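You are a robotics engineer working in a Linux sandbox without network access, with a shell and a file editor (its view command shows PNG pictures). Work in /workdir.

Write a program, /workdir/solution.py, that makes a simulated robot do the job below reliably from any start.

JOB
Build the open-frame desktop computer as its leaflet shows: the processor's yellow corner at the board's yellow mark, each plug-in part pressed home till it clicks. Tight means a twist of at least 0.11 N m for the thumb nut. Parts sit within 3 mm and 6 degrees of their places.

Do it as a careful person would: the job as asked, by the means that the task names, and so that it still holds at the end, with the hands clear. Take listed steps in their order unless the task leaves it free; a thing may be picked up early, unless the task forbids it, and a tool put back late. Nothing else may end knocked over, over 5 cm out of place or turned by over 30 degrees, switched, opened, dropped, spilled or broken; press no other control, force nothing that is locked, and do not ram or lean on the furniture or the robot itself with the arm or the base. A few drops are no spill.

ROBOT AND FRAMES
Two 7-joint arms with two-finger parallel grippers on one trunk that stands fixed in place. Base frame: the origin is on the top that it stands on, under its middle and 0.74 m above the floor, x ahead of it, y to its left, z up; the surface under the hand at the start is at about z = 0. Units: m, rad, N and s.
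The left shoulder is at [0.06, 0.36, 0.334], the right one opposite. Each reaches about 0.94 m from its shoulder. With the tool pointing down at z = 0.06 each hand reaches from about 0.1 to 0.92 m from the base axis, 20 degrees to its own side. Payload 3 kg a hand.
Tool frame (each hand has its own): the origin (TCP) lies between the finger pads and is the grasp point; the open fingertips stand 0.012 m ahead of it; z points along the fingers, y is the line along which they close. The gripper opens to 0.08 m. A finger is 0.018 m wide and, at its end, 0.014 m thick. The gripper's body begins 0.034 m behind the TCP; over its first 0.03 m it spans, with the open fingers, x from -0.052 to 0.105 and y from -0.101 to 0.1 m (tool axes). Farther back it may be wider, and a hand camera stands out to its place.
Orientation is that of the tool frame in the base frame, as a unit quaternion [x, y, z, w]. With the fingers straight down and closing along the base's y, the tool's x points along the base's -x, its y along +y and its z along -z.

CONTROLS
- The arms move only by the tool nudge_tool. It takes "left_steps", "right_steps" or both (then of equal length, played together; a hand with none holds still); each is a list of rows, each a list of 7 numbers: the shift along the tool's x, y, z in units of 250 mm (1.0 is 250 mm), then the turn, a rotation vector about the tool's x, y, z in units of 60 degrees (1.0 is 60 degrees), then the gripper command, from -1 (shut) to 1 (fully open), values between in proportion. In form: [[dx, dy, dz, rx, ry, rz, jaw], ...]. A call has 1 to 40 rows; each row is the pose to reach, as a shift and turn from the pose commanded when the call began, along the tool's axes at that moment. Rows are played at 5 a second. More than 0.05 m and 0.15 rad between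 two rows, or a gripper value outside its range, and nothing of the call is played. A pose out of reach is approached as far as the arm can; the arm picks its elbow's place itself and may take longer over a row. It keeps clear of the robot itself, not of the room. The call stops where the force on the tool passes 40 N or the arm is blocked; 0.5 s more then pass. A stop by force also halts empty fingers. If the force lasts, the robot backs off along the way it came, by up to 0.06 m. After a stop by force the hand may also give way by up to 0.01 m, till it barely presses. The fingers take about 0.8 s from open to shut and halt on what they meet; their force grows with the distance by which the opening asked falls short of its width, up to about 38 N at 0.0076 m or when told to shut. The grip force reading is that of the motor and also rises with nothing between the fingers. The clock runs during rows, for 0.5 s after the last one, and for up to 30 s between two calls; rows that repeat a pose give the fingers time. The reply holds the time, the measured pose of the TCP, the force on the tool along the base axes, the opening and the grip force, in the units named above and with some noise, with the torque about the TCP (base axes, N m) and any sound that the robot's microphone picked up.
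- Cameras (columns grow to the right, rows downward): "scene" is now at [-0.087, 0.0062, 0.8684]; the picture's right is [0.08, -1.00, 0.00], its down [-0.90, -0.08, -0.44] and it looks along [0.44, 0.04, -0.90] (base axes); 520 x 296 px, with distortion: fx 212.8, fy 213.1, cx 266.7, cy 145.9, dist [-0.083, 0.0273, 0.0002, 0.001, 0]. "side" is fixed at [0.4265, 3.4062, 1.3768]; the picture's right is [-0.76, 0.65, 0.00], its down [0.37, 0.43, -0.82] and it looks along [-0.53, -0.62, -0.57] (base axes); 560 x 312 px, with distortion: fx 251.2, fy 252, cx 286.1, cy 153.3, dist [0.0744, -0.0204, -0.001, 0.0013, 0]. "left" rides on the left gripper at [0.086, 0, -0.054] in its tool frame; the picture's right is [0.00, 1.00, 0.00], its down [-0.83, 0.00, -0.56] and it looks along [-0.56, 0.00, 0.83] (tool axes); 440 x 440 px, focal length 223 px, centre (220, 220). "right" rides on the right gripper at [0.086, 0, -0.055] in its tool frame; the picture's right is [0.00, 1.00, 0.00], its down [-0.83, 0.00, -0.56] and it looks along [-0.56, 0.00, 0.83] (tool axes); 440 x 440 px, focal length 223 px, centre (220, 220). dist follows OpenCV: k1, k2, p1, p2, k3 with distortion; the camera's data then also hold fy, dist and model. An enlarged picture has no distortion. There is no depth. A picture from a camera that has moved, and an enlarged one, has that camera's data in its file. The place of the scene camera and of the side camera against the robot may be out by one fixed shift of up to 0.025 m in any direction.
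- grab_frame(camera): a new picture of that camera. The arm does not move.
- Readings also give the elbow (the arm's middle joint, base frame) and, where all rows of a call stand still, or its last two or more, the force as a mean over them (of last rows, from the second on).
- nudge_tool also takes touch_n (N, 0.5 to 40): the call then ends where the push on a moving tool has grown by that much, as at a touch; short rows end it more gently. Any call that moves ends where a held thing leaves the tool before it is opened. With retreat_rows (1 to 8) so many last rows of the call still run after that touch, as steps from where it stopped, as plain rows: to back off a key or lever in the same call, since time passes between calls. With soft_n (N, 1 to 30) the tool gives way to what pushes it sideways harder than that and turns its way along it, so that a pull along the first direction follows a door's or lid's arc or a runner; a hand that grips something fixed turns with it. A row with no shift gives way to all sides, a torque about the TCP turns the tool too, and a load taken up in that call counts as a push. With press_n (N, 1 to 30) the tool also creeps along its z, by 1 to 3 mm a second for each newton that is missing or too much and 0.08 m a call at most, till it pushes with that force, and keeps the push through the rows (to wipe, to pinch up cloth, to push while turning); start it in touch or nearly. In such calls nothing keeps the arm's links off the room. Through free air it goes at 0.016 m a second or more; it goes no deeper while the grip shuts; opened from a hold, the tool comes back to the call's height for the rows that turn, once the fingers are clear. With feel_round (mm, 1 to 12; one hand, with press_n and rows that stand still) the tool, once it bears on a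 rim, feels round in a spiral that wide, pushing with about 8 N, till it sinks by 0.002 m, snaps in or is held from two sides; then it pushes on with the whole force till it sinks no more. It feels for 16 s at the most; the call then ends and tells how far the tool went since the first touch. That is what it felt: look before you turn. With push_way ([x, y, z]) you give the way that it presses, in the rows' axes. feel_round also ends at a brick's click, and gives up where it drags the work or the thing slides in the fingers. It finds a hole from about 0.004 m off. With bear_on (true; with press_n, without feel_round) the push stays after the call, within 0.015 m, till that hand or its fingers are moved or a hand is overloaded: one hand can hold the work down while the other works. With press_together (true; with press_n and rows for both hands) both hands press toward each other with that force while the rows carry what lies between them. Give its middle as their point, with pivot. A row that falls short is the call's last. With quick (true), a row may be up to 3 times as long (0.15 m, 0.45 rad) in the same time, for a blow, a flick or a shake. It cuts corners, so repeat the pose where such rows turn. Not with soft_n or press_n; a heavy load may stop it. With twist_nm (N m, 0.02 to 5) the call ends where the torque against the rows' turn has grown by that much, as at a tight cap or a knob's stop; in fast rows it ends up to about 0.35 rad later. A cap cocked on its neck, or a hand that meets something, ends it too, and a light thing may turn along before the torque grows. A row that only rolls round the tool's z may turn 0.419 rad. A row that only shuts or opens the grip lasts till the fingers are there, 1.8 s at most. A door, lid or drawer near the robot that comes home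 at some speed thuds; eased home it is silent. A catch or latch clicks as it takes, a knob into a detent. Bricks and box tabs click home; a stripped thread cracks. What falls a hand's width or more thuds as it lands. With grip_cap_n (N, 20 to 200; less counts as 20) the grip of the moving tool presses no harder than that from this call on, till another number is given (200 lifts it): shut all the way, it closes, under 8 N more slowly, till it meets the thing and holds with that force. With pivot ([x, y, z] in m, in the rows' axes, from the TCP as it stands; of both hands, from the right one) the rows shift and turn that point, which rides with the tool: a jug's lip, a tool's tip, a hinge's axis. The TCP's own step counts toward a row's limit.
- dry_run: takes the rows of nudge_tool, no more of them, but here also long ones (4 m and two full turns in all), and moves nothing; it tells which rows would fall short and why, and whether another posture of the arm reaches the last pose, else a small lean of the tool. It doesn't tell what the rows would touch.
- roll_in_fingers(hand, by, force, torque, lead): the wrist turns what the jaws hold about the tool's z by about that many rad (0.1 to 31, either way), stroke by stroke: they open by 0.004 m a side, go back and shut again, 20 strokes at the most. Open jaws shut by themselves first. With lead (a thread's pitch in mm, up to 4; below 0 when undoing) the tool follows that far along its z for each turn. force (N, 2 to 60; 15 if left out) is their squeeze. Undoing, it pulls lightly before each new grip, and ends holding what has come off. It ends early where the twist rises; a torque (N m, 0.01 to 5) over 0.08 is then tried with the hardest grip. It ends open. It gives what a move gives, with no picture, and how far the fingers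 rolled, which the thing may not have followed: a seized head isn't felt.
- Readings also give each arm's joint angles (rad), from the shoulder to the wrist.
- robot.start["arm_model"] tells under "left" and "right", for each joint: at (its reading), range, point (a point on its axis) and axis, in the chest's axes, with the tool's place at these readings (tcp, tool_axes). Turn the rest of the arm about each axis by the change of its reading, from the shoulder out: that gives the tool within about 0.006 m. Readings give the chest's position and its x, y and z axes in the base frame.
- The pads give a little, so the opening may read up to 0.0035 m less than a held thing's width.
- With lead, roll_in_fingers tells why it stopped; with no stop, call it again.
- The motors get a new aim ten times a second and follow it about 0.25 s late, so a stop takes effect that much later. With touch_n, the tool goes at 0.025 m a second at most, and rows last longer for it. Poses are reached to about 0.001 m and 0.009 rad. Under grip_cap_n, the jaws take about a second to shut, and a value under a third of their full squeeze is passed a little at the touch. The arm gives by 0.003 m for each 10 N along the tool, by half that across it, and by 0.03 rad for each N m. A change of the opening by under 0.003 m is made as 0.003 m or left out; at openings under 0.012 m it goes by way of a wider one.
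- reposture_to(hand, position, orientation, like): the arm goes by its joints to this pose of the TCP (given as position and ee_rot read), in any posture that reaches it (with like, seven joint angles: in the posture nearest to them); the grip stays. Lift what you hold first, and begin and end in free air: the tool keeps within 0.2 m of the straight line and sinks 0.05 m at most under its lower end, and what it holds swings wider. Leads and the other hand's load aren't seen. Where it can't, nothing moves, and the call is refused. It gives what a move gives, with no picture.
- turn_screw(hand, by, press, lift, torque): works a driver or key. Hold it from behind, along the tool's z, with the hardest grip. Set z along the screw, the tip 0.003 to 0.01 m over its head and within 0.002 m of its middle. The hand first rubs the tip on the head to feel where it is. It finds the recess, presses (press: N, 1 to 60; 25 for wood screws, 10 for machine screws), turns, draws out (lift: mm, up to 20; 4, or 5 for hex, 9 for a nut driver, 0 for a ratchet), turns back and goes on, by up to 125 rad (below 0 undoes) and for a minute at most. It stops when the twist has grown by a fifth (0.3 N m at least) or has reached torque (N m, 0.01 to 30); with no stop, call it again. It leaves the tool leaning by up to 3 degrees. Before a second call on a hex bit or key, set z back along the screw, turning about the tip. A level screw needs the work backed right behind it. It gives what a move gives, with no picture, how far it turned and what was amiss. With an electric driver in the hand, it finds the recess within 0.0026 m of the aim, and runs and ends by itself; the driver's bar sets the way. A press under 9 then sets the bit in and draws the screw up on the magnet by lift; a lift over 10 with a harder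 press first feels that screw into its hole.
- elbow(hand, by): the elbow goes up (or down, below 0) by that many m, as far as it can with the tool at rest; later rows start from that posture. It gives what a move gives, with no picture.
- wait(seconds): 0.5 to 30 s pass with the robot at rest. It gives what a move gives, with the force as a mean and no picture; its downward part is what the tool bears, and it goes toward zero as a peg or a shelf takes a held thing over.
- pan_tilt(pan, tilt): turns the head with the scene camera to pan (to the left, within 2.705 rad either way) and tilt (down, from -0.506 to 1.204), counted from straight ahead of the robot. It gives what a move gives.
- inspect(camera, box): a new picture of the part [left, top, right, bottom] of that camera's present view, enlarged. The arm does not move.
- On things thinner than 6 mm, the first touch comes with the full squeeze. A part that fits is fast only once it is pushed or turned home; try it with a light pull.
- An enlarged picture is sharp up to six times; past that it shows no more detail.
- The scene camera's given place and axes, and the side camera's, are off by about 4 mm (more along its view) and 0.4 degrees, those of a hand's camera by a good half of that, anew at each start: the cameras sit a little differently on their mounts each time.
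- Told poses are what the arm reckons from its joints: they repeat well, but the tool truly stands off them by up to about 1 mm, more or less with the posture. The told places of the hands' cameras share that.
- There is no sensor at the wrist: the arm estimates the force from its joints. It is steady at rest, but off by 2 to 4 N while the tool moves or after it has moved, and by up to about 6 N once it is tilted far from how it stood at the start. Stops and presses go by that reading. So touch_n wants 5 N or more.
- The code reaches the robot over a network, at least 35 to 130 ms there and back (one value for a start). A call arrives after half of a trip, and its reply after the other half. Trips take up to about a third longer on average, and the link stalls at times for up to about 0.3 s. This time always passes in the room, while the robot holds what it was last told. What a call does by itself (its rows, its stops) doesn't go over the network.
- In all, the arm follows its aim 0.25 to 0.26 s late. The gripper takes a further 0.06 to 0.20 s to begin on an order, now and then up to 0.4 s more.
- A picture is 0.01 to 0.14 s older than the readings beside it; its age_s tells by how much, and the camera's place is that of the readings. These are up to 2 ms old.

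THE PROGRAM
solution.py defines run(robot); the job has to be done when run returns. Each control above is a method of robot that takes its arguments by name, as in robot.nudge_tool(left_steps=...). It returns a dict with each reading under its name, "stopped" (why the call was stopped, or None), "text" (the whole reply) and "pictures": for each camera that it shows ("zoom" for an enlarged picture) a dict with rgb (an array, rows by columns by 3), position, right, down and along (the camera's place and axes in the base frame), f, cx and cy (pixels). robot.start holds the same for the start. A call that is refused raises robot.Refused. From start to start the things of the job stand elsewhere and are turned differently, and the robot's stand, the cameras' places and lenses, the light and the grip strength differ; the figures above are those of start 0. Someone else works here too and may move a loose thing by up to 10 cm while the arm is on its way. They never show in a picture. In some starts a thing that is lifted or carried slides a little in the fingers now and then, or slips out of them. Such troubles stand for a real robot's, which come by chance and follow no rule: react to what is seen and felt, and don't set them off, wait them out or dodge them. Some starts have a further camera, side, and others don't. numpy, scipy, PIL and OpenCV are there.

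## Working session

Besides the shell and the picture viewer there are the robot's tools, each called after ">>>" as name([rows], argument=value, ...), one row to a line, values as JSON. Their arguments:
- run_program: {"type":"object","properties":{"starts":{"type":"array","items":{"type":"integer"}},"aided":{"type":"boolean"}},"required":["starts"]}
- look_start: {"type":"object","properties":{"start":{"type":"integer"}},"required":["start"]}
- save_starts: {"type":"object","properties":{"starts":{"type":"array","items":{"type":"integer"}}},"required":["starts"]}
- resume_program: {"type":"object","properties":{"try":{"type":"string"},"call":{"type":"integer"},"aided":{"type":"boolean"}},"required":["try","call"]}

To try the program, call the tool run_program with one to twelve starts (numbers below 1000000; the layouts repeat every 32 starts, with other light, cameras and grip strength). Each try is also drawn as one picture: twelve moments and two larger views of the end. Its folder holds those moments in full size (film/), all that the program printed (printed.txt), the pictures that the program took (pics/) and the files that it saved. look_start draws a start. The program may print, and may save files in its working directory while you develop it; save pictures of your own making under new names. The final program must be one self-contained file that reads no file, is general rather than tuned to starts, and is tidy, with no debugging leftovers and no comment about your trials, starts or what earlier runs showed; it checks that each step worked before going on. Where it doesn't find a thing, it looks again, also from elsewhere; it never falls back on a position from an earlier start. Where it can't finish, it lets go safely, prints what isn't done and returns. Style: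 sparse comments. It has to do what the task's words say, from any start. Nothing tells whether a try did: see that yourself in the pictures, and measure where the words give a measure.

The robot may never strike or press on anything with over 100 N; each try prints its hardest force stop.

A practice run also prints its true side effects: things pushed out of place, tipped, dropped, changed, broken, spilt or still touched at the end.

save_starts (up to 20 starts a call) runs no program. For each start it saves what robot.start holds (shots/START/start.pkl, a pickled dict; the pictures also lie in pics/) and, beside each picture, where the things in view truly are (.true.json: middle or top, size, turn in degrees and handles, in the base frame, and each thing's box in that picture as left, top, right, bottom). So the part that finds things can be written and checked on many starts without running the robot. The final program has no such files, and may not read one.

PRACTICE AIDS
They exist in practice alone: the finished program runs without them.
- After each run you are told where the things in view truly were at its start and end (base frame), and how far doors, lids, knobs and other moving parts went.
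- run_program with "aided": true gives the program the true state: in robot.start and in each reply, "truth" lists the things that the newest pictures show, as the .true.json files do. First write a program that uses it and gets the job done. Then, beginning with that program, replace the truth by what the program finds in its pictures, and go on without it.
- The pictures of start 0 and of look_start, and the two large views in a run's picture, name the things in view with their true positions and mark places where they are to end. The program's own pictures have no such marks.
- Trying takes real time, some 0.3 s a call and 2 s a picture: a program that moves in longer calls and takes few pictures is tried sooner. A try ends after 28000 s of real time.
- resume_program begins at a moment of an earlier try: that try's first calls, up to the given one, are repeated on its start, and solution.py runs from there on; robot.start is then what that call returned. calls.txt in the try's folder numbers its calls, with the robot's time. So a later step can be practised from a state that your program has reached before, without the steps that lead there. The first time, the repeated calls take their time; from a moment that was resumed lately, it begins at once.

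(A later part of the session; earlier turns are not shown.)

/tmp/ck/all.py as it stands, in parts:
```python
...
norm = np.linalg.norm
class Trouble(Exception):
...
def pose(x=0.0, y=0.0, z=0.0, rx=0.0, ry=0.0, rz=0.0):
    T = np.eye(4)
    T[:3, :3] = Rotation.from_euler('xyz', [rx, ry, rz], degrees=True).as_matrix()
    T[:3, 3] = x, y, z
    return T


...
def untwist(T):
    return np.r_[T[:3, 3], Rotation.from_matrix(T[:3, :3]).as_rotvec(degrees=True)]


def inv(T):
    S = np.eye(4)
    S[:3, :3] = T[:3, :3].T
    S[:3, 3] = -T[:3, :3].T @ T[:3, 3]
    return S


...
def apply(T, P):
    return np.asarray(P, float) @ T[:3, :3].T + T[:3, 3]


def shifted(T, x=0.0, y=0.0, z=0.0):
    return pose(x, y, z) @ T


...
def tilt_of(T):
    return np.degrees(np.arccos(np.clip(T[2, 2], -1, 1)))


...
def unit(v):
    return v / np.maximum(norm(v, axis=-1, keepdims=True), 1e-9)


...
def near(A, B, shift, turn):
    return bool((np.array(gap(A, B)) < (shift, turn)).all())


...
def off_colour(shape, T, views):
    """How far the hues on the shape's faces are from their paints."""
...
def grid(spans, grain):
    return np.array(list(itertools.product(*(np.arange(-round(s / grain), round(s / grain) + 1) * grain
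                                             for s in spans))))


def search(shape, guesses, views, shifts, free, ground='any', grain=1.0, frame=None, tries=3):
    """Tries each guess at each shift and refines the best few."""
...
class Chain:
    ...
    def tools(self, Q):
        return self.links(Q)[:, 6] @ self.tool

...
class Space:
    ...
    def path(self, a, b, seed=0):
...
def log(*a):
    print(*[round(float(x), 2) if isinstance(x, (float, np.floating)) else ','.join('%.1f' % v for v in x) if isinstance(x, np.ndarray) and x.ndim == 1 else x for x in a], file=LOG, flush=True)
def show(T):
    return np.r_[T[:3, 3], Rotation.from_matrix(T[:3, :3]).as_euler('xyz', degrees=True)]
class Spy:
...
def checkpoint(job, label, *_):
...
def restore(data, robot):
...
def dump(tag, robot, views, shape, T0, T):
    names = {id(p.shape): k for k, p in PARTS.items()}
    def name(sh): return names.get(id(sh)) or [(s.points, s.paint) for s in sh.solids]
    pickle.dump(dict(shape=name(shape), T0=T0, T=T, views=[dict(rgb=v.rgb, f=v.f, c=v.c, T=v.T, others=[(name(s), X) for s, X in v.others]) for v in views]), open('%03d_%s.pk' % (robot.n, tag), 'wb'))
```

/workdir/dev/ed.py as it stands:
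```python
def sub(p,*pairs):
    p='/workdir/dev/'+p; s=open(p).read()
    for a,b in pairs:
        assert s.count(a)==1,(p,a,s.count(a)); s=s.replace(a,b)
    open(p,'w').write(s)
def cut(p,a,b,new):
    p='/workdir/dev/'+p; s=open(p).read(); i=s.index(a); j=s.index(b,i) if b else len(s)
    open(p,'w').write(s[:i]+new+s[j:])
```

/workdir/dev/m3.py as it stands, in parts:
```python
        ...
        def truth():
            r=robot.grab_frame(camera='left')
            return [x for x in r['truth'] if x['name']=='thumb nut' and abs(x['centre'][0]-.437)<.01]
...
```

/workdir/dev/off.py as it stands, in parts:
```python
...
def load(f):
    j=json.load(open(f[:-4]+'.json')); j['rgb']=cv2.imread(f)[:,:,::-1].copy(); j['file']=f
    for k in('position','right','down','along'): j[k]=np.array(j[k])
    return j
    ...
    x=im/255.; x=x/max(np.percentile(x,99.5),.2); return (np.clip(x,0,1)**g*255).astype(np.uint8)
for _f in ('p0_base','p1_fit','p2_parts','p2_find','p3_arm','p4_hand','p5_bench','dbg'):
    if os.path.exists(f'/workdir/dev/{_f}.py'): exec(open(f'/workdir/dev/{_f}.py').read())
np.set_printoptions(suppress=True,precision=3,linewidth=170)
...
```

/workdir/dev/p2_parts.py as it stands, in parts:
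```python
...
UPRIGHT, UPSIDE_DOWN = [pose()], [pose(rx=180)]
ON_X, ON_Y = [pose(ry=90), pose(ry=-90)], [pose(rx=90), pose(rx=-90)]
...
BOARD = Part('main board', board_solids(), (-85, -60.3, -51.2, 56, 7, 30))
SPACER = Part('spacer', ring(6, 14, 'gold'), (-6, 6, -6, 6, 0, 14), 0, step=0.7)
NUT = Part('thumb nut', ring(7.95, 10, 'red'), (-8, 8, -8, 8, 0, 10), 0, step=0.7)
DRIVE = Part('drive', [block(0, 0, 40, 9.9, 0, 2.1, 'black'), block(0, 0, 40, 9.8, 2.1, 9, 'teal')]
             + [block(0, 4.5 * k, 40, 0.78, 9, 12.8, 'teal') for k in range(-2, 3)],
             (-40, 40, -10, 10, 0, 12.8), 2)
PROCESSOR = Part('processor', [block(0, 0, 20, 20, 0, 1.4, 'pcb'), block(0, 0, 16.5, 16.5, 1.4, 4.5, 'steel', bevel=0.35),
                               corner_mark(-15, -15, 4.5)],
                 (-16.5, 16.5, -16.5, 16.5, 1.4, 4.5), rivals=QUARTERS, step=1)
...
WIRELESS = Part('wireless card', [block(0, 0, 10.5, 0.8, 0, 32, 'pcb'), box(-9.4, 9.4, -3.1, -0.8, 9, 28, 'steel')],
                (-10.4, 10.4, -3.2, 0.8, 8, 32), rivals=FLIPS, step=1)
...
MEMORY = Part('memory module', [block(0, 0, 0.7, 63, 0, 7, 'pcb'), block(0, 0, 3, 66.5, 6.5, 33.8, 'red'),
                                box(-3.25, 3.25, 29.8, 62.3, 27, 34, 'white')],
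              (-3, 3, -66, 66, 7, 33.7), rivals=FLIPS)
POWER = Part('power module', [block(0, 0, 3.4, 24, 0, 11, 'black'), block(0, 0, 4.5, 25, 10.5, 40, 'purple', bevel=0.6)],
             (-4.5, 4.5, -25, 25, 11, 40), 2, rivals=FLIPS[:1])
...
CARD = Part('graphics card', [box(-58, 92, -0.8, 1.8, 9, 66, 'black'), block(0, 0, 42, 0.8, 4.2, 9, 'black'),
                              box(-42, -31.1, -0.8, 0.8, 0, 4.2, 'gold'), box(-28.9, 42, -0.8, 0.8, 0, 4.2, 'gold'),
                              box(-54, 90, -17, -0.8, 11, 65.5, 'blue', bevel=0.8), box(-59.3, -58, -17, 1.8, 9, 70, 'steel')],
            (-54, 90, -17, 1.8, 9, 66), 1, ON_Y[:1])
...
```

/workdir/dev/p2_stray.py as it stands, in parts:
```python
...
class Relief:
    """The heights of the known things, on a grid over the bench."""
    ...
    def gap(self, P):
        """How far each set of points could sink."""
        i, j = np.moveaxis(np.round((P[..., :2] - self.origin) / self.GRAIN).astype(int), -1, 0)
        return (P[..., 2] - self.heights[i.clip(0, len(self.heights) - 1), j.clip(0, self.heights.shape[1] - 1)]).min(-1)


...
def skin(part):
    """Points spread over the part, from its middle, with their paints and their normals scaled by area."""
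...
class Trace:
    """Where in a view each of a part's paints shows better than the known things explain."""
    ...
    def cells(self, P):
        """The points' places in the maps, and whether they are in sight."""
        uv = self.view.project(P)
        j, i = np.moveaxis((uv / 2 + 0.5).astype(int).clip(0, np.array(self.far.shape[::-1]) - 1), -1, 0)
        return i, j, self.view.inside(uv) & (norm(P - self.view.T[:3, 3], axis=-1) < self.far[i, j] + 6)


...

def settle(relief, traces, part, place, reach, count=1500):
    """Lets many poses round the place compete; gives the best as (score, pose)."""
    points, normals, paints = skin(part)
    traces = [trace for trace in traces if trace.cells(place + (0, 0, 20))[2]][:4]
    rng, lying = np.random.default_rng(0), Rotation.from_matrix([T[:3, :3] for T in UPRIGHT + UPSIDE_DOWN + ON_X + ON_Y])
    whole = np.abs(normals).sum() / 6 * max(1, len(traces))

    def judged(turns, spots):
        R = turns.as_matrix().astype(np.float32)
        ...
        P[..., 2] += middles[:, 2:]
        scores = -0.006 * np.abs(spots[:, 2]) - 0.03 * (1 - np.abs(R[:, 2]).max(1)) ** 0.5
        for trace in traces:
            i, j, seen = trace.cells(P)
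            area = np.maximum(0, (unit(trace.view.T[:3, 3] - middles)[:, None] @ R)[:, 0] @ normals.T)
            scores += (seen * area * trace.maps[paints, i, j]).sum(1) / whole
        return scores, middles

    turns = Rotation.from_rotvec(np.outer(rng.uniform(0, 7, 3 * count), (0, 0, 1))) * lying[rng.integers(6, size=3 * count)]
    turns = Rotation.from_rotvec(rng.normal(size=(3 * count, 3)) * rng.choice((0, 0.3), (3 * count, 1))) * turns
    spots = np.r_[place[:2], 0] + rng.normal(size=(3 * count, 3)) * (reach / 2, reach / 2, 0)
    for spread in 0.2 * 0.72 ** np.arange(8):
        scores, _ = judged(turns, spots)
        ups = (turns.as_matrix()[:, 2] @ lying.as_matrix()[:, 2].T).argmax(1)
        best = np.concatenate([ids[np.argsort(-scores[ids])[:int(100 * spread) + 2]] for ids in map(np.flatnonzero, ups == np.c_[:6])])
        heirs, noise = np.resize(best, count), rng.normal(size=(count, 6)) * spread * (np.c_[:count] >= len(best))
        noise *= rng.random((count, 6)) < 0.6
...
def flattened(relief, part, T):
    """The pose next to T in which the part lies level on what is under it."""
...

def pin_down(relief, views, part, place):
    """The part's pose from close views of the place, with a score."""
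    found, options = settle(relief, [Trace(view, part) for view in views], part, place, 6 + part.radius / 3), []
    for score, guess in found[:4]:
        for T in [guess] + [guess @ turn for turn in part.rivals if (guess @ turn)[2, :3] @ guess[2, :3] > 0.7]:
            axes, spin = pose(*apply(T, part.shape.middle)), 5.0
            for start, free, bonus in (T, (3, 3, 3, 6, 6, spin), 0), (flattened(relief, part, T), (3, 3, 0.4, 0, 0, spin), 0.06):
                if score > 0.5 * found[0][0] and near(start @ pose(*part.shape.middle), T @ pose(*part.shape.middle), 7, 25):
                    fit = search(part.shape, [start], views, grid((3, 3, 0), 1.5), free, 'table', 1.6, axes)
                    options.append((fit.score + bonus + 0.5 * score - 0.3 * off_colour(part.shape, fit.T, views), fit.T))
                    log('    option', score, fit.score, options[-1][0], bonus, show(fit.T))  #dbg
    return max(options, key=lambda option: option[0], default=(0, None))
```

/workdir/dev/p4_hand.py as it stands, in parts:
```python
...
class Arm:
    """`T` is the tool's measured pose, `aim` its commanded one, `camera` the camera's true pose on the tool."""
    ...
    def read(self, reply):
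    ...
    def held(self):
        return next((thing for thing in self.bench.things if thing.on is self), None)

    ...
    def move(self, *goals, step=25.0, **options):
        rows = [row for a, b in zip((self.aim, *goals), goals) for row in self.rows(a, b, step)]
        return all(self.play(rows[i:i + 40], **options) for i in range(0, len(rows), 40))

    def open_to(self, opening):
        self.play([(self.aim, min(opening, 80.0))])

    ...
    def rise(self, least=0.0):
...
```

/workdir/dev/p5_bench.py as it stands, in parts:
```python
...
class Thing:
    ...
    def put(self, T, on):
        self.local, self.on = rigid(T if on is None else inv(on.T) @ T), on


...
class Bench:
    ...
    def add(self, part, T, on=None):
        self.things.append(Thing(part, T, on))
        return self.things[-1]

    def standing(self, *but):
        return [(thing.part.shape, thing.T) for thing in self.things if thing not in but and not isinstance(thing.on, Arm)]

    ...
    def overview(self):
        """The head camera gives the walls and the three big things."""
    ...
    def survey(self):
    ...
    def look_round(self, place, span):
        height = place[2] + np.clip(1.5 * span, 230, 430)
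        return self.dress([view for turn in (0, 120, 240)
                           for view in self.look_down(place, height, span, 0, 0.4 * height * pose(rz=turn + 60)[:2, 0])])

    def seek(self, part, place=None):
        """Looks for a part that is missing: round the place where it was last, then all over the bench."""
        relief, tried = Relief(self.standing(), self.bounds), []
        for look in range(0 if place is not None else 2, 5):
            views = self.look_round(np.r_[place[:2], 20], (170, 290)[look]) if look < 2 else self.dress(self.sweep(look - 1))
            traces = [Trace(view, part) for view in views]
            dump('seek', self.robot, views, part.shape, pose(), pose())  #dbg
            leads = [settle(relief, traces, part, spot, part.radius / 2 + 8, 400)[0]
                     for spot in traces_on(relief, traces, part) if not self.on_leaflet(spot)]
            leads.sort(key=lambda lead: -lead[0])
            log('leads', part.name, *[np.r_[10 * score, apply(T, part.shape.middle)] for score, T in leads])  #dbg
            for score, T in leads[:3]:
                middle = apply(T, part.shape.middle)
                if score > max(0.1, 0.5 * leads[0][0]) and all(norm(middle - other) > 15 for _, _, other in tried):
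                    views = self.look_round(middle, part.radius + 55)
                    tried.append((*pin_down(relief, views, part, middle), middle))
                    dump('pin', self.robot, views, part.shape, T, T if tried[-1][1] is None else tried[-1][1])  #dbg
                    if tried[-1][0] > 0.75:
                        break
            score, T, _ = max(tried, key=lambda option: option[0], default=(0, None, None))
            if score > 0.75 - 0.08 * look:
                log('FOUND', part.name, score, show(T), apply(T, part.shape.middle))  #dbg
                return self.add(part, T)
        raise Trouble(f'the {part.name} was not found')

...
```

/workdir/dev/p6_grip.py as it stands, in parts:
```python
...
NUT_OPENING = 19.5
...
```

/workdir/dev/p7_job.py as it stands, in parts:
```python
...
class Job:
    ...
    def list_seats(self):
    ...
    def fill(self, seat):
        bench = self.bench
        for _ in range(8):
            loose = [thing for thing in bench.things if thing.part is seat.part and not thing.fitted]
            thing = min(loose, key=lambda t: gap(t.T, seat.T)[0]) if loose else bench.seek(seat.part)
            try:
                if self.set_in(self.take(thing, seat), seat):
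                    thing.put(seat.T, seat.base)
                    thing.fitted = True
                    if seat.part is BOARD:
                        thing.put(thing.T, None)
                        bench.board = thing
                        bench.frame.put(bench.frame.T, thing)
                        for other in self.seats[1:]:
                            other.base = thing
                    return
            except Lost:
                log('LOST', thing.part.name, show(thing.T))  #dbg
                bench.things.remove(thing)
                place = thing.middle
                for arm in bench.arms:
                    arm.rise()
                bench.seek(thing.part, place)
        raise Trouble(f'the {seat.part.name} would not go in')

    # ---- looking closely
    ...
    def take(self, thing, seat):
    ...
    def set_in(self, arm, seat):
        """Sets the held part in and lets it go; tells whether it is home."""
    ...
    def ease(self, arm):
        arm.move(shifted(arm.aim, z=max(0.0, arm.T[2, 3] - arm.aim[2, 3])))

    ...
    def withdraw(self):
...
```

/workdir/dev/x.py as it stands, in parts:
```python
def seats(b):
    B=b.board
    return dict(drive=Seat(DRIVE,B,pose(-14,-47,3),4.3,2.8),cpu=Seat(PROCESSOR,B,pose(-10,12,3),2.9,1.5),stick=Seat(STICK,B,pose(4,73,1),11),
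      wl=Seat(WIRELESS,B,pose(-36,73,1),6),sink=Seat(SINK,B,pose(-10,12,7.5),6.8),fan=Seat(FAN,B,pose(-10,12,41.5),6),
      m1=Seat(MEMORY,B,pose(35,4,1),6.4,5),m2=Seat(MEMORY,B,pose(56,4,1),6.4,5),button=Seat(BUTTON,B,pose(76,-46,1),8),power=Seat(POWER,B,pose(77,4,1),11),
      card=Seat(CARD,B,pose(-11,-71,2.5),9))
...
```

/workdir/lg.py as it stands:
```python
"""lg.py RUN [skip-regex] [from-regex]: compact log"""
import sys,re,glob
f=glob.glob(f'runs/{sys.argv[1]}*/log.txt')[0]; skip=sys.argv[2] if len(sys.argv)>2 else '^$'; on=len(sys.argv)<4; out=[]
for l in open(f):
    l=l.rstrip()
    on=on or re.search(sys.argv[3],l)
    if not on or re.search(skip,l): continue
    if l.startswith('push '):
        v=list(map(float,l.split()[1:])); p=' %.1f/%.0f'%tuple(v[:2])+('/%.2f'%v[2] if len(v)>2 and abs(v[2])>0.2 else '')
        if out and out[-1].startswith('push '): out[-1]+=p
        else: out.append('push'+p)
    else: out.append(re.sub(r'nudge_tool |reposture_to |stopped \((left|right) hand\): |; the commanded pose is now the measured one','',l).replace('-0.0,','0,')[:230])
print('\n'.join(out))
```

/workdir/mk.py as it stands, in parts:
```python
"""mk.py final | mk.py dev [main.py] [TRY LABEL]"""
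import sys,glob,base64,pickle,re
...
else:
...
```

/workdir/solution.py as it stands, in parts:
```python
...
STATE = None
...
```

```bash
cd /workdir && cat > /tmp/e.py <<'EOF'
import sys; sys.path.insert(0,'/workdir/dev')
from ed import *
cut('p2_stray.py','def settle(','    turns = Rotation.from_rotvec(np.outer','''def shown(traces, part, R, middles):
    """How well the part's paints show if it is turned by each of R about each of these middles."""
    points, normals, paints = skin(part)
    P, total = points @ R.transpose(0, 2, 1) + middles[:, None], 0.0
    for trace in traces:
        i, j, seen = trace.cells(P)
        area = np.maximum(0, (unit(trace.view.T[:3, 3] - middles)[:, None] @ R)[:, 0] @ normals.T)
        total += (seen * area * trace.maps[paints, i, j]).sum(1)
    return total / (np.abs(normals).sum() / 6 * max(1, len(traces)))


def settle(relief, traces, part, place, reach, count=1500):
    """Lets many poses round the place compete; gives the best for each way up as (score, pose)."""
    traces = [trace for trace in traces if trace.cells(place + (0, 0, 20))[2]][:4]
    rng, lying = np.random.default_rng(0), Rotation.from_matrix([T[:3, :3] for T in UPRIGHT + UPSIDE_DOWN + ON_X + ON_Y])

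    def judged(turns, spots):
        R = turns.as_matrix().astype(np.float32)
        middles = spots - np.outer(relief.gap(skin(part)[0] @ R.transpose(0, 2, 1) + spots[:, None] * (1, 1, 0)), (0, 0, 1))
        unlikely = 0.006 * np.abs(spots[:, 2]) + 0.03 * (1 - np.abs(R[:, 2]).max(1)) ** 0.5
        return shown(traces, part, R, middles) - unlikely, middles

''')
cut('p2_stray.py','def pin_down(',None,'''def pin_down(relief, views, part, place, hints=()):
    """The part's pose from close views of the place, with a score; `hints` are poses that it may well have."""
    traces, starts, options = [Trace(view, part) for view in views], [], []
    found = settle(relief, traces, part, place, 6 + part.radius / 3)
    for guess in [T for score, T in found[:4] if score > 0.5 * found[0][0]]:
        for T in [guess] + [guess @ turn for turn in part.rivals if (guess @ turn)[2, :3] @ guess[2, :3] > 0.7]:
            level = flattened(relief, part, T)
            starts.append((T, (3, 3, 0), (3, 3, 3, 6, 6, 5), 0))
            if near(level @ pose(*part.shape.middle), T @ pose(*part.shape.middle), 7, 25):
                starts.append((level, (3, 3, 0), (3, 3, 0.4, 0, 0, 5), 0.06))
    starts += [(shifted(T, z=3), (3, 3, 6), (2, 2, 3, 2, 2, 2), 0.08) for T in hints]
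    for T, spans, free, bonus in starts:
        fit = search(part.shape, [T], views, grid(spans, 1.5), free, 'table', 1.6, pose(*apply(T, part.shape.middle)))
        paints = shown(traces, part, fit.T[None, :3, :3], apply(fit.T, [part.shape.middle]))[0]
        options.append((fit.score + bonus + 0.5 * paints - 0.3 * off_colour(part.shape, fit.T, views), fit.T))
        log('    option', paints, fit.score, options[-1][0], bonus, show(fit.T))  #dbg
    return max(options, key=lambda option: option[0], default=(0, None))


''')
sub('p5_bench.py',
 ('''    def seek(self, part, place=None):
        """Looks for a part that is missing: round the place where it was last, then all over the bench."""
        relief, tried = Relief(self.standing(), self.bounds), []
''','''    def seek(self, part, place=None, hints=()):
        """Looks for a part that is missing: at the poses `hints`, round the place where it was last, then everywhere."""
        relief, tried = Relief(self.standing(), self.bounds), []
        for T in hints:
            middle = apply(T, part.shape.middle)
            views = self.look_round(middle, part.radius + 55)
            score, found = pin_down(relief, views, part, middle, [T])
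            dump('pin', self.robot, views, part.shape, T, T if found is None else found)  #dbg
            if score > 0.75:
                log('FOUND', part.name, score, show(found), apply(found, part.shape.middle))  #dbg
                return self.add(part, found)
'''))
sub('p7_job.py',
 ('''            try:
                if self.set_in(self.take(thing, seat), seat):''','''            origin = thing.T
            try:
                if self.set_in(self.take(thing, seat), seat):'''),
 ('''                bench.things.remove(thing)
                place = thing.middle
                for arm in bench.arms:
                    arm.rise()
                bench.seek(thing.part, place)
''','''                bench.things.remove(thing)
                place = thing.middle
                hints = [T for T in (origin, seat.T) if thing.on and norm((thing.T - T)[:2, 3]) < 12 and T[2, 3] > 6]
                for arm in bench.arms:
                    arm.rise()
                bench.seek(thing.part, place, hints)
'''))
EOF
python3 /tmp/e.py
cat > dev/m7.py <<'EOF'
import os
RNG = None
class Dropper:
    """forces one drop per seat"""
    when = None; count = 0
def truth_of(robot, tag):
    out = {}
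    for cam in ('left', 'right', 'scene'):
        r = robot.grab_frame(camera=cam)
        for t in r.get('truth', []): out[(t['name'], tuple(t['centre']))] = t
    json.dump(list(out.values()), open('%03d_truth.json' % robot.n, 'w'))
    return list(out.values())
def force_drop(arm):
    Dropper.when = None
    d = np.r_[RNG.normal(size=2) * 6, 0] * (arm.T[2, 3] > 75) * RNG.integers(2)
    log('DROP', arm.held.part.name, show(arm.held.T))
    a = arm.aim
    rows = [(shifted(a, *d * k), min(80, arm.width + 16)) for k in (1, 2, 2, 2)]
    _play(arm, rows) if False else None
    steps = [[*(untwist(inv(a) @ T) / np.repeat([250, 60], 3)).tolist(), float(j) / 40 - 1] for T, j in rows]
    arm.read(arm.robot.nudge_tool(**{arm.side + '_steps': steps})); arm.aim = arm.T; arm.jaw = rows[-1][1]
    raise Lost
_play, _follow, _seek, _lower, _regard = Arm.play, Arm.follow, Bench.seek, Job.lower, Job.regard
def play(self, rows, **o):
    r = _play(self, rows, **o)
    if self.held and Dropper.when == 'lift' and o.get('touch_n') == 25: force_drop(self)
    return r
def follow(self, path, T):
    if self.held and Dropper.when == 'transit' and Dropper.count:
        q = path[0] + RNG.uniform(0.1, 1) * (path[1] - path[0]) if len(path) > 2 or RNG.random() < 2 else path[1]
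        _follow(self, [path[0], q], self.chain.tools(q)[0]); force_drop(self)
    return _follow(self, path, T)
def regard(self, arm):
    Dropper.count += 1
    if Dropper.when == 'risen': force_drop(arm)
    return _regard(self, arm)
def lower(self, arm, seat, *a):
    if Dropper.when == 'seat': force_drop(arm)
    return _lower(self, arm, seat, *a)
def seek(self, part, *a):
    t0 = time.time()
    try: thing = _seek(self, part, *a)
    except Trouble: thing = None
    tr = truth_of(self.robot, 'seek')
    ref = thing.middle if thing else (a[0] if a else np.zeros(3))
    key = part.name.split()[-1] if part not in (WIRELESS, CARD, POWER, MEMORY) else part.name.split()[0]
    same = sorted([t for t in tr if key in t['name'].lower() or NAMES.get(part, '@') in t['name'].lower()], key=lambda t: norm(1000 * np.array(t['centre']) - ref))
    log('SEEK', part.name, 'real %.0f' % (time.time() - t0), thing and thing.middle, thing and tilt_of(thing.T), 'TRUE', *([same[0]['name'], 1000 * np.array(same[0]['centre']), same[0].get('tilt'), same[0].get('yaw')] if same else [[t['name'] for t in tr]]))
    if thing is None: raise Trouble('not found ' + part.name)
    return thing
NAMES = {PROCESSOR: 'cpu', MEMORY: 'ram', CARD: 'gpu', DRIVE: 'ssd'}
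def screw_down(self, arm, seat):
    self.ease(arm); arm.open_to(NUT_OPENING); seat.local = seat.local @ pose(z=4.3); arm.held.put(seat.T, seat.base)
    arm.move(shifted(arm.aim, z=35), step=8); arm.rise(); return True
Arm.play, Arm.follow, Bench.seek, Job.lower, Job.regard, Job.screw_down = play, follow, seek, lower, regard, screw_down
def run(robot):
    global RNG
    robot = Spy(robot)
    RNG = np.random.default_rng(int(1e4 * abs(robot.start['right_position'][0])) + SEED)
    try:
        if STATE: job = restore(STATE, robot); [a.read(robot.start) for a in job.bench.arms]
        else: job = Job(robot); job.bench.overview(); job.bench.survey(); job.list_seats(); checkpoint(job, 'survey')
        while job.seats:
            seat = job.seats[0]
            chance = {SPACER: 0.5, NUT: 0.5, BOARD: 0.3}.get(seat.part, 0.8)
            Dropper.when, Dropper.count = RNG.choice(['lift', 'risen', 'transit', 'seat'], p=[.2, .25, .45, .1]) if RNG.random() < chance else None, 0
            try: job.fill(seat)
            except (Trouble, robot.Refused) as e:
                log('STOPPED', seat.part.name, e, traceback.format_exc()); print('Stopped:', e, len(job.seats))
                Dropper.when = None; job.withdraw()
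                if seat.part in (SPACER, BOARD): break
            job.seats.pop(0); checkpoint(job, len(job.seats))
        job.withdraw(); log('END', robot.n, robot.t)
    except Exception: log('EXC', traceback.format_exc()); print('EXC')
SEED = 0
EOF
sed -i "s/'p2_find','p3_arm'/'p2_find','p2_stray','p3_arm'/" dev/off.py
python3 mk.py dev m7.py; python3 -c "
import json; 
for t in json.load(open('shots/0/pics/000_scene.true.json')): print(t)
" 2>&1 | cut -c1-260 | head -40
```

```text
time_s
things
```

```bash
cd /workdir && python3 -c "
import json; 
for t in json.load(open('shots/0/pics/000_scene.true.json'))['things']: print(t)
" 2>&1 | cut -c1-230 | head -30; python3 -c "
import json
l=json.load(open('/workdir/runs/008_start0/truth.json')); print(type(l), len(l)); print([x for x in l if x][0][:2])"
```

```text
{'name': 'open computer frame', 'centre': [0.363, 0.08, 0.019], 'size': [0.215, 0.215, 0.038], 'yaw': -91.0, 'tilt': 0, 'foot_top_z': [0.0, 0.038], 'box': [234, 119, 286, 164]}
{'name': 'main board', 'centre': [0.346, 0.33, 0.036], 'size': [0.17, 0.17, 0.033], 'yaw': -92.0, 'tilt': 0, 'foot_top_z': [0.02, 0.053], 'box': [183, 120, 228, 156]}
{'name': 'brass spacer', 'centre': [0.515, 0.217, 0.007], 'size': [0.012, 0.012, 0.014], 'yaw': 65.0, 'tilt': 0, 'foot_top_z': [0.0, 0.014]}
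{'name': 'brass spacer', 'centre': [0.544, 0.466, 0.007], 'size': [0.012, 0.012, 0.014], 'yaw': 140.0, 'tilt': 0, 'foot_top_z': [0.0, 0.014]}
{'name': 'processor', 'centre': [0.53, 0.299, 0.002], 'size': [0.04, 0.04, 0.005], 'yaw': 92.0, 'tilt': 0, 'foot_top_z': [0.0, 0.005], 'box': [217, 105, 226, 112]}
{'name': 'thumb nut', 'centre': [0.395, 0.43, 0.005], 'size': [0.016, 0.016, 0.01], 'yaw': 117.0, 'tilt': 0, 'foot_top_z': [0.0, 0.01]}
{'name': 'thumb nut', 'centre': [0.587, 0.47, 0.005], 'size': [0.016, 0.016, 0.01], 'yaw': 130.0, 'tilt': 0, 'foot_top_z': [0.0, 0.01]}
{'name': 'memory module', 'centre': [0.396, -0.092, 0.026], 'size': [0.006, 0.133, 0.034], 'yaw': -90.0, 'tilt': 0, 'foot_top_z': [0.009, 0.043], 'box': [297, 120, 300, 149]}
{'name': 'memory module', 'centre': [0.396, -0.13, 0.026], 'size': [0.006, 0.133, 0.034], 'yaw': -90.0, 'tilt': 0, 'foot_top_z': [0.009, 0.043], 'box': [306, 121, 309, 149]}
{'name': 'graphics card', 'centre': [0.158, -0.147, 0.01], 'size': [0.152, 0.019, 0.07], 'yaw': 89.0, 'tilt': 90, 'foot_top_z': [0.0, 0.019], 'box': [292, 177, 329, 197]}
{'name': 'power module', 'centre': [0.421, -0.175, 0.029], 'size': [0.009, 0.05, 0.04], 'yaw': -90.0, 'tilt': 0, 'foot_top_z': [0.009, 0.049], 'box': [316, 124, 319, 137]}
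{'name': 'power button module', 'centre': [0.282, -0.291, 0.016], 'size': [0.016, 0.016, 0.026], 'yaw': -79.0, 'tilt': 90, 'foot_top_z': [0.008, 0.024], 'box': [341, 159, 346, 165]}
{'name': 'drive module', 'centre': [0.516, -0.189, 0.007], 'size': [0.08, 0.02, 0.013], 'yaw': -74.0, 'tilt': 0, 'foot_top_z': [0.0, 0.013], 'box': [310, 113, 327, 121]}
{'name': 'heat sink', 'centre': [0.541, 0.085, 0.02], 'size': [0.056, 0.085, 0.04], 'yaw': -90.0, 'tilt': 0, 'foot_top_z': [0.0, 0.04], 'box': [257, 100, 269, 116]}
{'name': 'cooling fan', 'centre': [0.534, -0.063, 0.007], 'size': [0.056, 0.056, 0.014], 'yaw': -91.0, 'tilt': 0, 'foot_top_z': [0.0, 0.014], 'box': [287, 106, 299, 118]}
{'name': 'computer leaflet', 'centre': [0.683, 0.09, 0.133], 'size': [0.42, 0.193, 0.265], 'yaw': -90.0, 'tilt': 0, 'foot_top_z': [0.0, 0.265], 'box': [218, 35, 314, 105]}
<class 'list'> 12
[{'name': 'open computer frame', 'centre': [0.363, 0.08, 0.019], 'size': [0.215, 0.215, 0.038], 'yaw': -91.0, 'tilt': 0, 'foot_top_z': [0.0, 0.038]}, {'name': 'main board', 'centre': [0.346, 0.33, 0.036], 'size': [0.17, 0.17, 0.033], 'yaw': -92.0, 'tilt': 0, 'foot_top_z': [0.02, 0.053]}]
```

```bash
cd /workdir && python3 - <<'EOF'
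s=open('dev/m7.py').read()
s=s.replace("if key in t['name'].lower() or NAMES.get(part, '@') in t['name'].lower()]","if part.name in t['name']]")
s=s.replace("    key = part.name.split()[-1] if part not in (WIRELESS, CARD, POWER, MEMORY) else part.name.split()[0]\n","")
s=s.replace("NAMES = {PROCESSOR: 'cpu', MEMORY: 'ram', CARD: 'gpu', DRIVE: 'ssd'}\n","").replace("    _play(arm, rows) if False else None\n","")
open('dev/m7.py','w').write(s)
EOF
python3 mk.py dev m7.py
```

```text
(no output)
```

>>> run_program(starts=[32,33], aided=true)

```text
start 32: the program ran to its end; ended at 3831 s after 2686 calls; force stops 1, the hardest at 40 N; side effects: none; picture: runs/034_start32/film.png
truly, at the start (base frame, m): open computer frame middle [0.363, 0.08, 0.019], turned -91.0 degrees; main board middle [0.346, 0.33, 0.036], turned -92.0 degrees; brass spacer middle [0.515, 0.217, 0.007], turned 65.0 degrees; brass spacer middle [0.544, 0.466, 0.007], turned 140.0 degrees; processor middle [0.53, 0.299, 0.002], turned 92.0 degrees; thumb nut middle [0.343, 0.473, 0.005], turned -25.0 degrees; thumb nut middle [0.394, 0.43, 0.005], turned 117.0 degrees; thumb nut middle [0.587, 0.47, 0.005], turned 130.0 degrees; thumb nut middle [0.331, 0.22, 0.005], turned -1.0 degrees; memory module middle [0.396, -0.092, 0.026], turned -90.0 degrees; memory module middle [0.396, -0.13, 0.026], turned -90.0 degrees; graphics card middle [0.158, -0.147, 0.01], turned 89.0 degrees; power module middle [0.421, -0.175, 0.029], turned -90.0 degrees; power button module middle [0.282, -0.291, 0.016], turned -79.0 degrees; drive module middle [0.516, -0.189, 0.007], turned -74.0 degrees; heat sink middle [0.541, 0.085, 0.02], turned -90.0 degrees
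truly, at the end (base frame, m): open computer frame middle [0.371, 0.07, 0.019], turned -87.0 degrees; main board middle [0.371, 0.069, 0.042], turned -87.0 degrees; thumb nut middle [0.16, -0.04, 0.007], turned 177.0 degrees; thumb nut middle [0.443, 0.15, 0.034], turned -37.0 degrees; thumb nut middle [0.437, 0.0, 0.034], turned -17.0 degrees; thumb nut middle [0.291, 0.141, 0.034], turned 50.0 degrees; memory module middle [0.424, -0.068, 0.011], turned -92.0 degrees; memory module middle [0.396, -0.13, 0.026], turned -90.0 degrees; graphics card middle [0.157, -0.147, 0.01], turned 88.0 degrees; wireless card middle [0.413, -0.266, 0.01], turned -90.0 degrees; boot stick middle [0.445, 0.07, 0.053], turned -87.0 degrees; power module middle [0.38, -0.007, 0.052], turned 93.0 degrees; power button module middle [0.204, 0.04, 0.008], turned -121.0 degrees; drive module middle [0.324, 0.081, 0.038], turned 93.0 degrees; heat sink middle [0.383, 0.08, 0.056], turned -87.0 degrees; cooling fan middle [0.383, 0.08, 0.078], turned -87.0 degrees
Stopped: no grip on the processor 10
Stopped: not found wireless card 8
Stopped: no grip on the memory module 5
Stopped: no grip on the memory module 4
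Stopped: no grip on the power button 3
Stopped: not found graphics card 1

start 33: the program ran to its end; ended at 2327 s after 1812 calls; force stops 0; side effects: none; picture: runs/034_start33/film.png
truly, at the start (base frame, m): open computer frame middle [0.353, -0.06, 0.019], turned -88.0 degrees; main board middle [0.33, 0.17, 0.036], turned -90.0 degrees; brass spacer middle [0.449, 0.104, 0.007], turned 180.0 degrees; brass spacer middle [0.591, 0.229, 0.007], turned 123.0 degrees; brass spacer middle [0.512, 0.227, 0.007], turned -122.0 degrees; processor middle [0.509, 0.148, 0.002], turned 168.0 degrees; memory module middle [0.365, -0.293, 0.026], turned -87.0 degrees; memory module middle [0.367, -0.331, 0.026], turned -87.0 degrees; graphics card middle [0.452, -0.552, 0.014], turned -33.0 degrees; wireless card middle [0.413, -0.463, 0.025], turned -87.0 degrees; boot stick middle [0.365, -0.466, 0.03], turned -87.0 degrees; power module middle [0.395, -0.374, 0.029], turned -87.0 degrees; power button module middle [0.23, -0.214, 0.008], turned 61.0 degrees; drive module middle [0.556, -0.32, 0.007], turned -73.0 degrees; heat sink middle [0.53, -0.076, 0.02], turned -86.0 degrees; cooling fan middle [0.528, -0.211, 0.007], turned -80.0 degrees
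truly, at the end (base frame, m): open computer frame middle [0.349, -0.075, 0.019], turned -93.0 degrees; main board middle [0.349, -0.076, 0.042], turned -93.0 degrees; thumb nut middle [0.421, -0.155, 0.034], turned 92.0 degrees; thumb nut middle [0.429, -0.004, 0.038], turned 71.0 degrees; thumb nut middle [0.269, -0.147, 0.038], turned 121.0 degrees; thumb nut middle [0.277, 0.005, 0.034], turned 113.0 degrees; memory module middle [0.351, -0.112, 0.048], turned -93.0 degrees; memory module middle [0.35, -0.133, 0.048], turned -93.0 degrees; graphics card middle [0.452, -0.553, 0.014], turned -33.0 degrees; wireless card middle [0.434, -0.411, 0.01], turned -87.0 degrees; boot stick middle [0.421, -0.084, 0.054], turned -97.0 degrees; power module middle [0.348, -0.153, 0.052], turned -94.0 degrees; power button module middle [0.299, -0.149, 0.043], turned 87.0 degrees; drive module middle [0.303, -0.059, 0.038], turned 87.0 degrees; heat sink middle [0.361, -0.066, 0.056], turned -93.0 degrees; cooling fan middle [0.361, -0.066, 0.078], turned -94.0 degrees
Stopped: not found wireless card 8
Stopped: no grip on the graphics card 1
```

```bash
cd /workdir; for s in 32 33; do echo "== $s"; grep -E "^(DROP|SEEK|STOPPED|PUT DOWN|EXC)" runs/034_start$s/log.txt | cut -c1-170; done
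```

```text
== 32
DROP main board 380.3,368.2,141.0,-9.3,11.3,-88.8
SEEK main board real 13 437.3,377.8,33.4 9.53 TRUE main board 438.0,378.0,33.0 10 -78.0
DROP thumb nut 330.5,221.1,30.8,-0.1,-0.0,-50.1
SEEK thumb nut real 13 330.7,220.9,5.2 180.0 TRUE thumb nut 331.0,220.0,5.0 0 -1.0
SEEK thumb nut real 13 396.4,416.3,5.0 180.0 TRUE thumb nut 397.0,416.0,5.0 0 122.0
DROP thumb nut 369.4,454.5,36.6,0.3,-1.1,0.6
SEEK thumb nut real 13 367.8,455.7,5.0 180.0 TRUE thumb nut 368.0,456.0,5.0 0 -24.0
SEEK thumb nut real 13 583.7,523.8,5.8 180.0 TRUE thumb nut 585.0,523.0,5.0 0 132.0
DROP thumb nut 437.6,2.4,51.8,0.1,-0.1,118.9
SEEK thumb nut real 10 438.3,3.5,37.1 3.72 TRUE thumb nut 438.0,3.0,38.0 154 -82.0
DROP drive 515.7,-187.8,40.6,-0.1,1.1,-74.2
SEEK drive real 13 515.8,-188.0,4.7 0.0 TRUE drive module 516.0,-188.0,7.0 0 -74.0
SEEK processor real 14 529.4,301.9,2.9 0.0 TRUE processor 530.0,301.0,2.0 0 92.0
DROP processor 375.2,89.5,52.5,-0.1,-0.1,-91.0
SEEK processor real 10 374.7,90.5,34.8 0.0 TRUE processor 375.0,90.0,34.0 0 -91.0
STOPPED processor no grip on the processor Traceback (most recent call last):
DROP boot stick 403.0,-252.6,55.1,-0.5,-0.2,89.4
SEEK boot stick real 30 403.2,-252.8,30.1 1.5 TRUE boot stick 404.0,-253.0,29.0 0 -90.0
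DROP wireless card 434.3,-265.6,39.2,0.5,-0.2,-90.0
SEEK wireless card real 189 None None TRUE wireless card 414.0,-265.0,13.0 105 -90.0
STOPPED wireless card not found wireless card Traceback (most recent call last):
DROP heat sink 540.0,85.0,32.1,-0.0,0.0,89.1
SEEK heat sink real 14 551.4,84.1,20.8 21.82 TRUE heat sink 541.0,85.0,20.0 0 -90.0
SEEK heat sink real 14 545.4,82.4,19.9 0.0 TRUE ['open computer frame', 'main board', 'brass spacer', 'brass spacer', 'processor', 'thumb nut', 'thumb nut', 'thumb nut', 
SEEK heat sink real 13 544.5,85.0,38.6 46.49 TRUE ['open computer frame', 'main board', 'brass spacer', 'brass spacer', 'processor', 'thumb nut', 'thumb nut', 'thumb nut'
SEEK heat sink real 15 549.7,84.1,25.2 0.0 TRUE ['open computer frame', 'main board', 'brass spacer', 'brass spacer', 'processor', 'thumb nut', 'thumb nut', 'thumb nut', 
DROP fan 445.1,76.0,117.8,0.1,0.1,-1.5
SEEK fan real 14 493.1,72.6,13.0 166.59 TRUE ['open computer frame', 'main board', 'brass spacer', 'processor', 'thumb nut', 'thumb nut', 'thumb nut', 'thumb nut', 'memor
DROP memory module 425.8,-56.9,73.9,1.6,2.0,-89.9
SEEK memory module real 15 423.8,-67.5,10.5 90.0 TRUE memory module 424.0,-67.0,11.0 90 -93.0
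STOPPED memory module no grip on the memory module Traceback (most recent call last):
STOPPED memory module no grip on the memory module Traceback (most recent call last):
DROP power button 314.4,4.1,54.1,-0.1,0.2,88.3
SEEK power button real 11 315.6,35.5,40.6 88.16 TRUE power button module 316.0,35.0,41.0 90 -92.0
SEEK power button real 49 284.7,27.4,36.7 90.0 TRUE power button module 285.0,27.0,37.0 90 -93.0
STOPPED power button no grip on the power button Traceback (most recent call last):
PUT DOWN power module
SEEK power module real 15 352.7,-452.9,24.5 90.0 TRUE power module 353.0,-453.0,25.0 90 152.0
DROP graphics card 122.6,-161.7,46.8,89.9,-0.5,89.0
SEEK graphics card real 115 None None TRUE graphics card 157.0,-147.0,10.0 90 88.0
STOPPED graphics card not found graphics card Traceback (most recent call last):
== 33
DROP spacer 444.8,315.1,23.5,1.1,-7.9,74.1
SEEK spacer real 13 444.7,327.3,5.8 90.0 TRUE brass spacer 445.0,329.0,6.0 90 -10.0
DROP spacer 445.5,334.9,35.6,-90.1,-47.6,169.7
SEEK spacer real 13 444.9,326.5,5.6 90.0 TRUE brass spacer 445.0,328.0,6.0 90 0.0
DROP thumb nut 179.6,9.3,110.9,-0.1,0.0,19.8
SEEK thumb nut real 13 179.6,9.8,5.1 180.0 TRUE thumb nut 181.0,9.0,5.0 0 59.0
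DROP thumb nut 370.2,99.2,86.8,-0.0,0.1,130.2
SEEK thumb nut real 14 370.1,97.6,5.5 0.0 TRUE thumb nut 370.0,99.0,5.0 0 168.0
DROP thumb nut 502.3,194.8,43.5,-4.6,-0.3,3.8
SEEK thumb nut real 13 508.6,174.5,6.1 0.0 TRUE thumb nut 509.0,176.0,6.0 174 -139.0
DROP drive 556.0,-318.5,40.1,0.1,0.4,-73.2
SEEK drive real 15 555.8,-318.8,5.3 0.0 TRUE drive module 556.0,-319.0,7.0 0 -73.0
DROP processor 511.4,134.7,46.0,-0.2,0.3,173.0
SEEK processor real 14 510.8,133.7,2.7 0.0 TRUE processor 511.0,135.0,2.0 0 173.0
DROP boot stick 364.3,-465.8,41.3,0.2,0.1,93.9
SEEK boot stick real 9 364.9,-465.3,31.6 0.44 TRUE boot stick 365.0,-466.0,30.0 0 -86.0
DROP wireless card 452.2,-410.3,54.5,0.2,-0.1,-86.6
SEEK wireless card real 185 None None TRUE wireless card 434.0,-411.0,10.0 90 -87.0
STOPPED wireless card not found wireless card Traceback (most recent call last):
DROP heat sink 529.9,-75.2,31.4,-0.2,-0.1,94.4
SEEK heat sink real 15 545.2,-52.7,20.0 0.0 TRUE heat sink 546.0,-55.0,20.0 0 -83.0
DROP fan 527.0,-211.2,40.8,0.0,0.5,9.6
SEEK fan real 14 527.2,-211.4,7.1 0.0 TRUE ['open computer frame', 'main board', 'brass spacer', 'processor', 'thumb nut', 'thumb nut', 'thumb nut', 'memory module', 'mem
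DROP memory module 416.6,-110.6,108.0,0.0,-0.1,-87.8
SEEK memory module real 17 414.2,-97.1,39.7 49.83 TRUE memory module 416.0,-97.0,40.0 50 -88.0
SEEK memory module real 17 410.8,-115.0,38.4 86.73 TRUE memory module 412.0,-115.0,39.0 90 79.0
DROP memory module 367.2,-330.7,39.5,0.4,-0.1,-86.4
SEEK memory module real 14 365.8,-330.7,26.1 1.62 TRUE memory module 366.0,-331.0,26.0 0 -87.0
DROP power module 346.9,-151.2,57.8,0.4,-0.4,86.4
SEEK power module real 9 350.7,-152.3,57.7 8.35 TRUE power module 351.0,-153.0,57.0 8 -93.0
STOPPED graphics card no grip on the graphics card Traceback (most recent call last):
```

```bash
cd /workdir && python3 lg.py 034_start32 '^(push|regard|base|stud|room|width|rise|lowered)' 'DROP wireless' | head -70 | cut -c1-200; ls runs/034_start32 | grep -E "seek|pin" | sort -n | tr '\n' ' '
```

```text
DROP wireless card 434.3,-265.6,39.2,0.5,-0.2,-90.0
LOST wireless card 434.3,-265.6,39.1,0.5,-0.2,-90.0
    option -0.6 0.21 -0.26 0.08 435.1,-264.3,5.1,2.6,0.2,-90.2
leads wireless card 3.5,614.9,-421.0,2.3 2.0,379.9,-26.5,23.3 1.1,597.2,-406.8,18.4 0.6,576.4,-264.8,11.5 0.5,405.6,-265.4,24.1 0.0,606.0,-321.4,16.0
leads wireless card 14.3,106.7,-523.4,13.4 11.8,618.9,-530.5,-1.5 3.6,410.8,-265.8,19.0 2.2,621.0,-299.8,16.6
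    option 0.41 0.19 0.28 0 130.3,-542.1,-1.9,79.1,18.2,-103.9
    option 0.36 0.21 0.25 0 115.4,-525.5,14.2,-109.7,68.0,-116.4
    option 0.11 0.11 0.09 0.06 112.3,-525.4,10.5,1.3,90.0,0.0
    option -0.22 0.16 -0.07 0 144.7,-532.8,9.4,65.7,67.8,-121.3
    option -0.37 0.12 -0.15 0.06 143.9,-535.3,10.6,-178.2,90.0,0.0
    option 0.34 0.19 0.23 0 129.2,-530.3,10.2,-60.8,-65.4,49.3
    option 0.07 0.1 0.06 0.06 130.3,-528.0,10.5,-8.2,-90.0,0.0
    option 0.36 0.17 0.21 0 126.6,-537.4,1.2,-36.1,-41.3,5.6
    option 0.38 0.3 0.37 0 626.8,-532.0,11.7,108.8,38.2,-69.7
    option 0.36 0.22 0.28 0 613.3,-537.3,1.8,43.9,-21.8,141.0
    option 0.37 0.23 0.29 0 632.8,-526.6,21.1,132.8,24.0,-43.0
    option 0.36 0.22 0.28 0 595.8,-534.7,4.0,80.3,-44.3,95.3
leads wireless card 16.4,-15.7,-527.8,10.6 14.0,692.5,-485.5,6.3 11.8,714.4,-441.2,4.8 5.2,411.8,-265.5,6.4
    option 0.15 0.23 0.2 0 -4.1,-533.1,4.6,122.5,-26.6,46.6
    option 0.07 0.18 0.11 0 9.8,-521.8,18.3,138.6,-2.2,18.7
    option -0.0 0.14 0.0 0 8.8,-537.5,-2.0,-35.8,1.1,-10.2
    option 0.02 0.19 0.06 0 -9.8,-529.9,9.1,-100.5,64.0,-103.7
    option -0.19 0.09 -0.09 0.06 -8.0,-526.0,10.4,-0.4,90.0,0.0
leads wireless card 17.3,263.3,-325.5,3.3 16.2,633.5,-148.1,4.8 5.6,690.7,310.1,10.1 5.3,-45.4,697.4,2.8
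    option 0.0 0.08 -0.08 0 631.3,-113.7,117.8,-90.5,-0.6,-167.9
    option 0.01 0.18 0.08 0.06 633.0,-112.8,116.4,-90.0,0,-165.3
    option 0.0 0.08 -0.08 0 638.1,-145.0,117.5,-89.5,0.6,12.1
    option 0.01 0.18 0.08 0.06 641.1,-143.7,116.4,-90.0,0.0,14.7
    option 0.0 0.21 -0.09 0 648.3,-137.4,117.2,-57.3,-89.2,-14.9
    option 0.0 0.21 0.11 0.06 648.4,-137.1,117.0,-71.4,-90.0,0.0
    option 0.0 0.14 -0.03 0 636.6,-108.6,117.4,139.8,-87.7,-31.6
    option -0.0 0.11 0.0 0.06 637.6,-107.5,113.1,108.4,-90.0,0.0
    option 0.01 0.15 -0.01 0 649.1,-121.8,133.1,171.0,-4.5,-62.1
    option -0.0 0.15 -0.02 0 651.2,-120.7,132.8,-171.0,3.6,117.9
leads wireless card 17.9,644.8,-513.9,7.9 16.0,11.1,-519.3,5.9 10.5,100.5,-433.5,2.8 5.9,410.1,-265.1,17.4
    option 0.38 0.29 0.36 0 649.6,-530.5,14.1,105.8,38.7,-72.6
    option 0.37 0.3 0.36 0 630.7,-535.9,4.6,80.9,-39.9,100.1
    option 0.36 0.23 0.29 0 626.1,-536.6,3.1,46.0,-24.1,138.9
    option 0.36 0.24 0.3 0 654.7,-525.9,22.1,133.6,24.6,-41.7
#1326 REFUSED it found no way there; nothing moved
#1328 REFUSED it found no way there; nothing moved
#1330 REFUSED it found no way there; nothing moved
go failed right 164.9,-390.6,158.3,-118.7,-42.6,129.0 False
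    option 0.15 0.17 0.14 0 10.1,-525.6,11.4,124.9,-5.7,30.2
    option 0.18 0.15 0.14 0 43.9,-533.7,1.4,83.2,27.9,-89.5
    option 0.2 0.19 0.16 0 12.1,-528.9,6.3,-122.3,44.0,-145.1
    option 0.1 0.15 0.08 0 30.1,-539.4,-2.1,42.2,4.1,-158.7
    option 0.03 0.27 0.12 0 91.0,-446.9,104.9,-90.4,7.5,-8.1
    option -0.02 0.11 0.0 0.06 90.8,-444.8,109.2,-90.0,0.0,-10.8
    option -0.01 0.11 -0.05 0 98.0,-412.6,104.0,-91.5,2.7,166.6
    option -0.06 0.12 -0.02 0.06 96.7,-414.3,109.2,-90.0,0.0,166.4
    option 0.01 0.18 0.03 0 76.8,-418.9,110.5,-151.3,-84.2,-58.8
    option 0.02 0.2 0.15 0.06 77.8,-416.9,111.9,148.9,-90.0,0.0
    option -0.07 0.1 -0.14 0 100.5,-434.8,107.8,25.3,-83.7,-54.9
    option 0.02 0.2 0.08 0 91.4,-445.6,104.7,-25.1,85.7,93.3
    option 0.02 0.21 0.16 0.06 94.5,-444.9,107.4,-119.7,90.0,0.0
    option -0.06 0.11 -0.12 0 75.3,-415.9,106.2,148.2,86.4,86.1
    option -0.07 0.1 -0.07 0.06 74.7,-422.3,102.3,61.3,90.0,0.0
SEEK wireless card real 189 None None TRUE wireless card 414.0,-265.0,13.0 105 -90.0
STOPPED wireless card not found wireless card Traceback (most recent call last):
  File "solution.py", line 1807, in fill
    if self.set_in(self.take(thing, seat), seat):
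                   ~~~~~~~~~^^^^^^^^^^^^^
  File "solution.py", line 1921, in take
    arm.move(shifted(arm.aim, z=30), touch_n=25)
    ~~~~~~~~^^^^^^^^^^^^^^^^^^^^^^^^^^^^^^^^^^^^
  File "solution.py", line 1147, in move
    return all(self.play(rows[i:i + 40], **options) for i in range(0, len(rows), 40))
  File "solution.py", line 1147, in <genexpr>
    return all(self.play(rows[i:i + 40], **options) for i in range(0, len(rows), 40))
292_seek.pk 301_pin.pk 361_seek.pk 370_pin.pk 451_seek.pk 460_pin.pk 553_seek.pk 562_pin.pk 640_seek.pk 650_pin.pk 722_pin.pk 788_seek.pk 798_pin.pk 879_seek.pk 889_pin.pk 932_pin.pk 965_seek.pk 974_pin.pk 986_seek.pk 996_pin.pk 1063_pin.pk 1072_seek.pk 1081_pin.pk 1090_pin.pk 1101_seek.pk 1111_pin.pk 1120_pin.pk 1177_seek.pk 1186_pin.pk 1195_pin.pk 1204_pin.pk 1238_seek.pk 1249_pin.pk 1258_pin.pk 1316_seek.pk 1325_pin.pk 1339_pin.pk 1348_pin.pk 1376_seek.pk 1386_pin.pk 1404_seek.pk 1414_pin.pk 1431_seek.pk 1441_pin.pk 1458_seek.pk 1469_pin.pk 1540_seek.pk 1550_pin.pk 1647_seek.pk 1656_pin.pk 1833_pin.pk 1866_seek.pk 1875_pin.pk 1885_seek.pk 1940_seek.pk 2268_seek.pk 2277_pin.pk 2488_pin.pk 2497_seek.pk 2506_pin.pk 2517_seek.pk 2572_seek.pk 2605_seek.pk 2616_pin.pk 2672_seek.pk 2681_pin.pk 
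```

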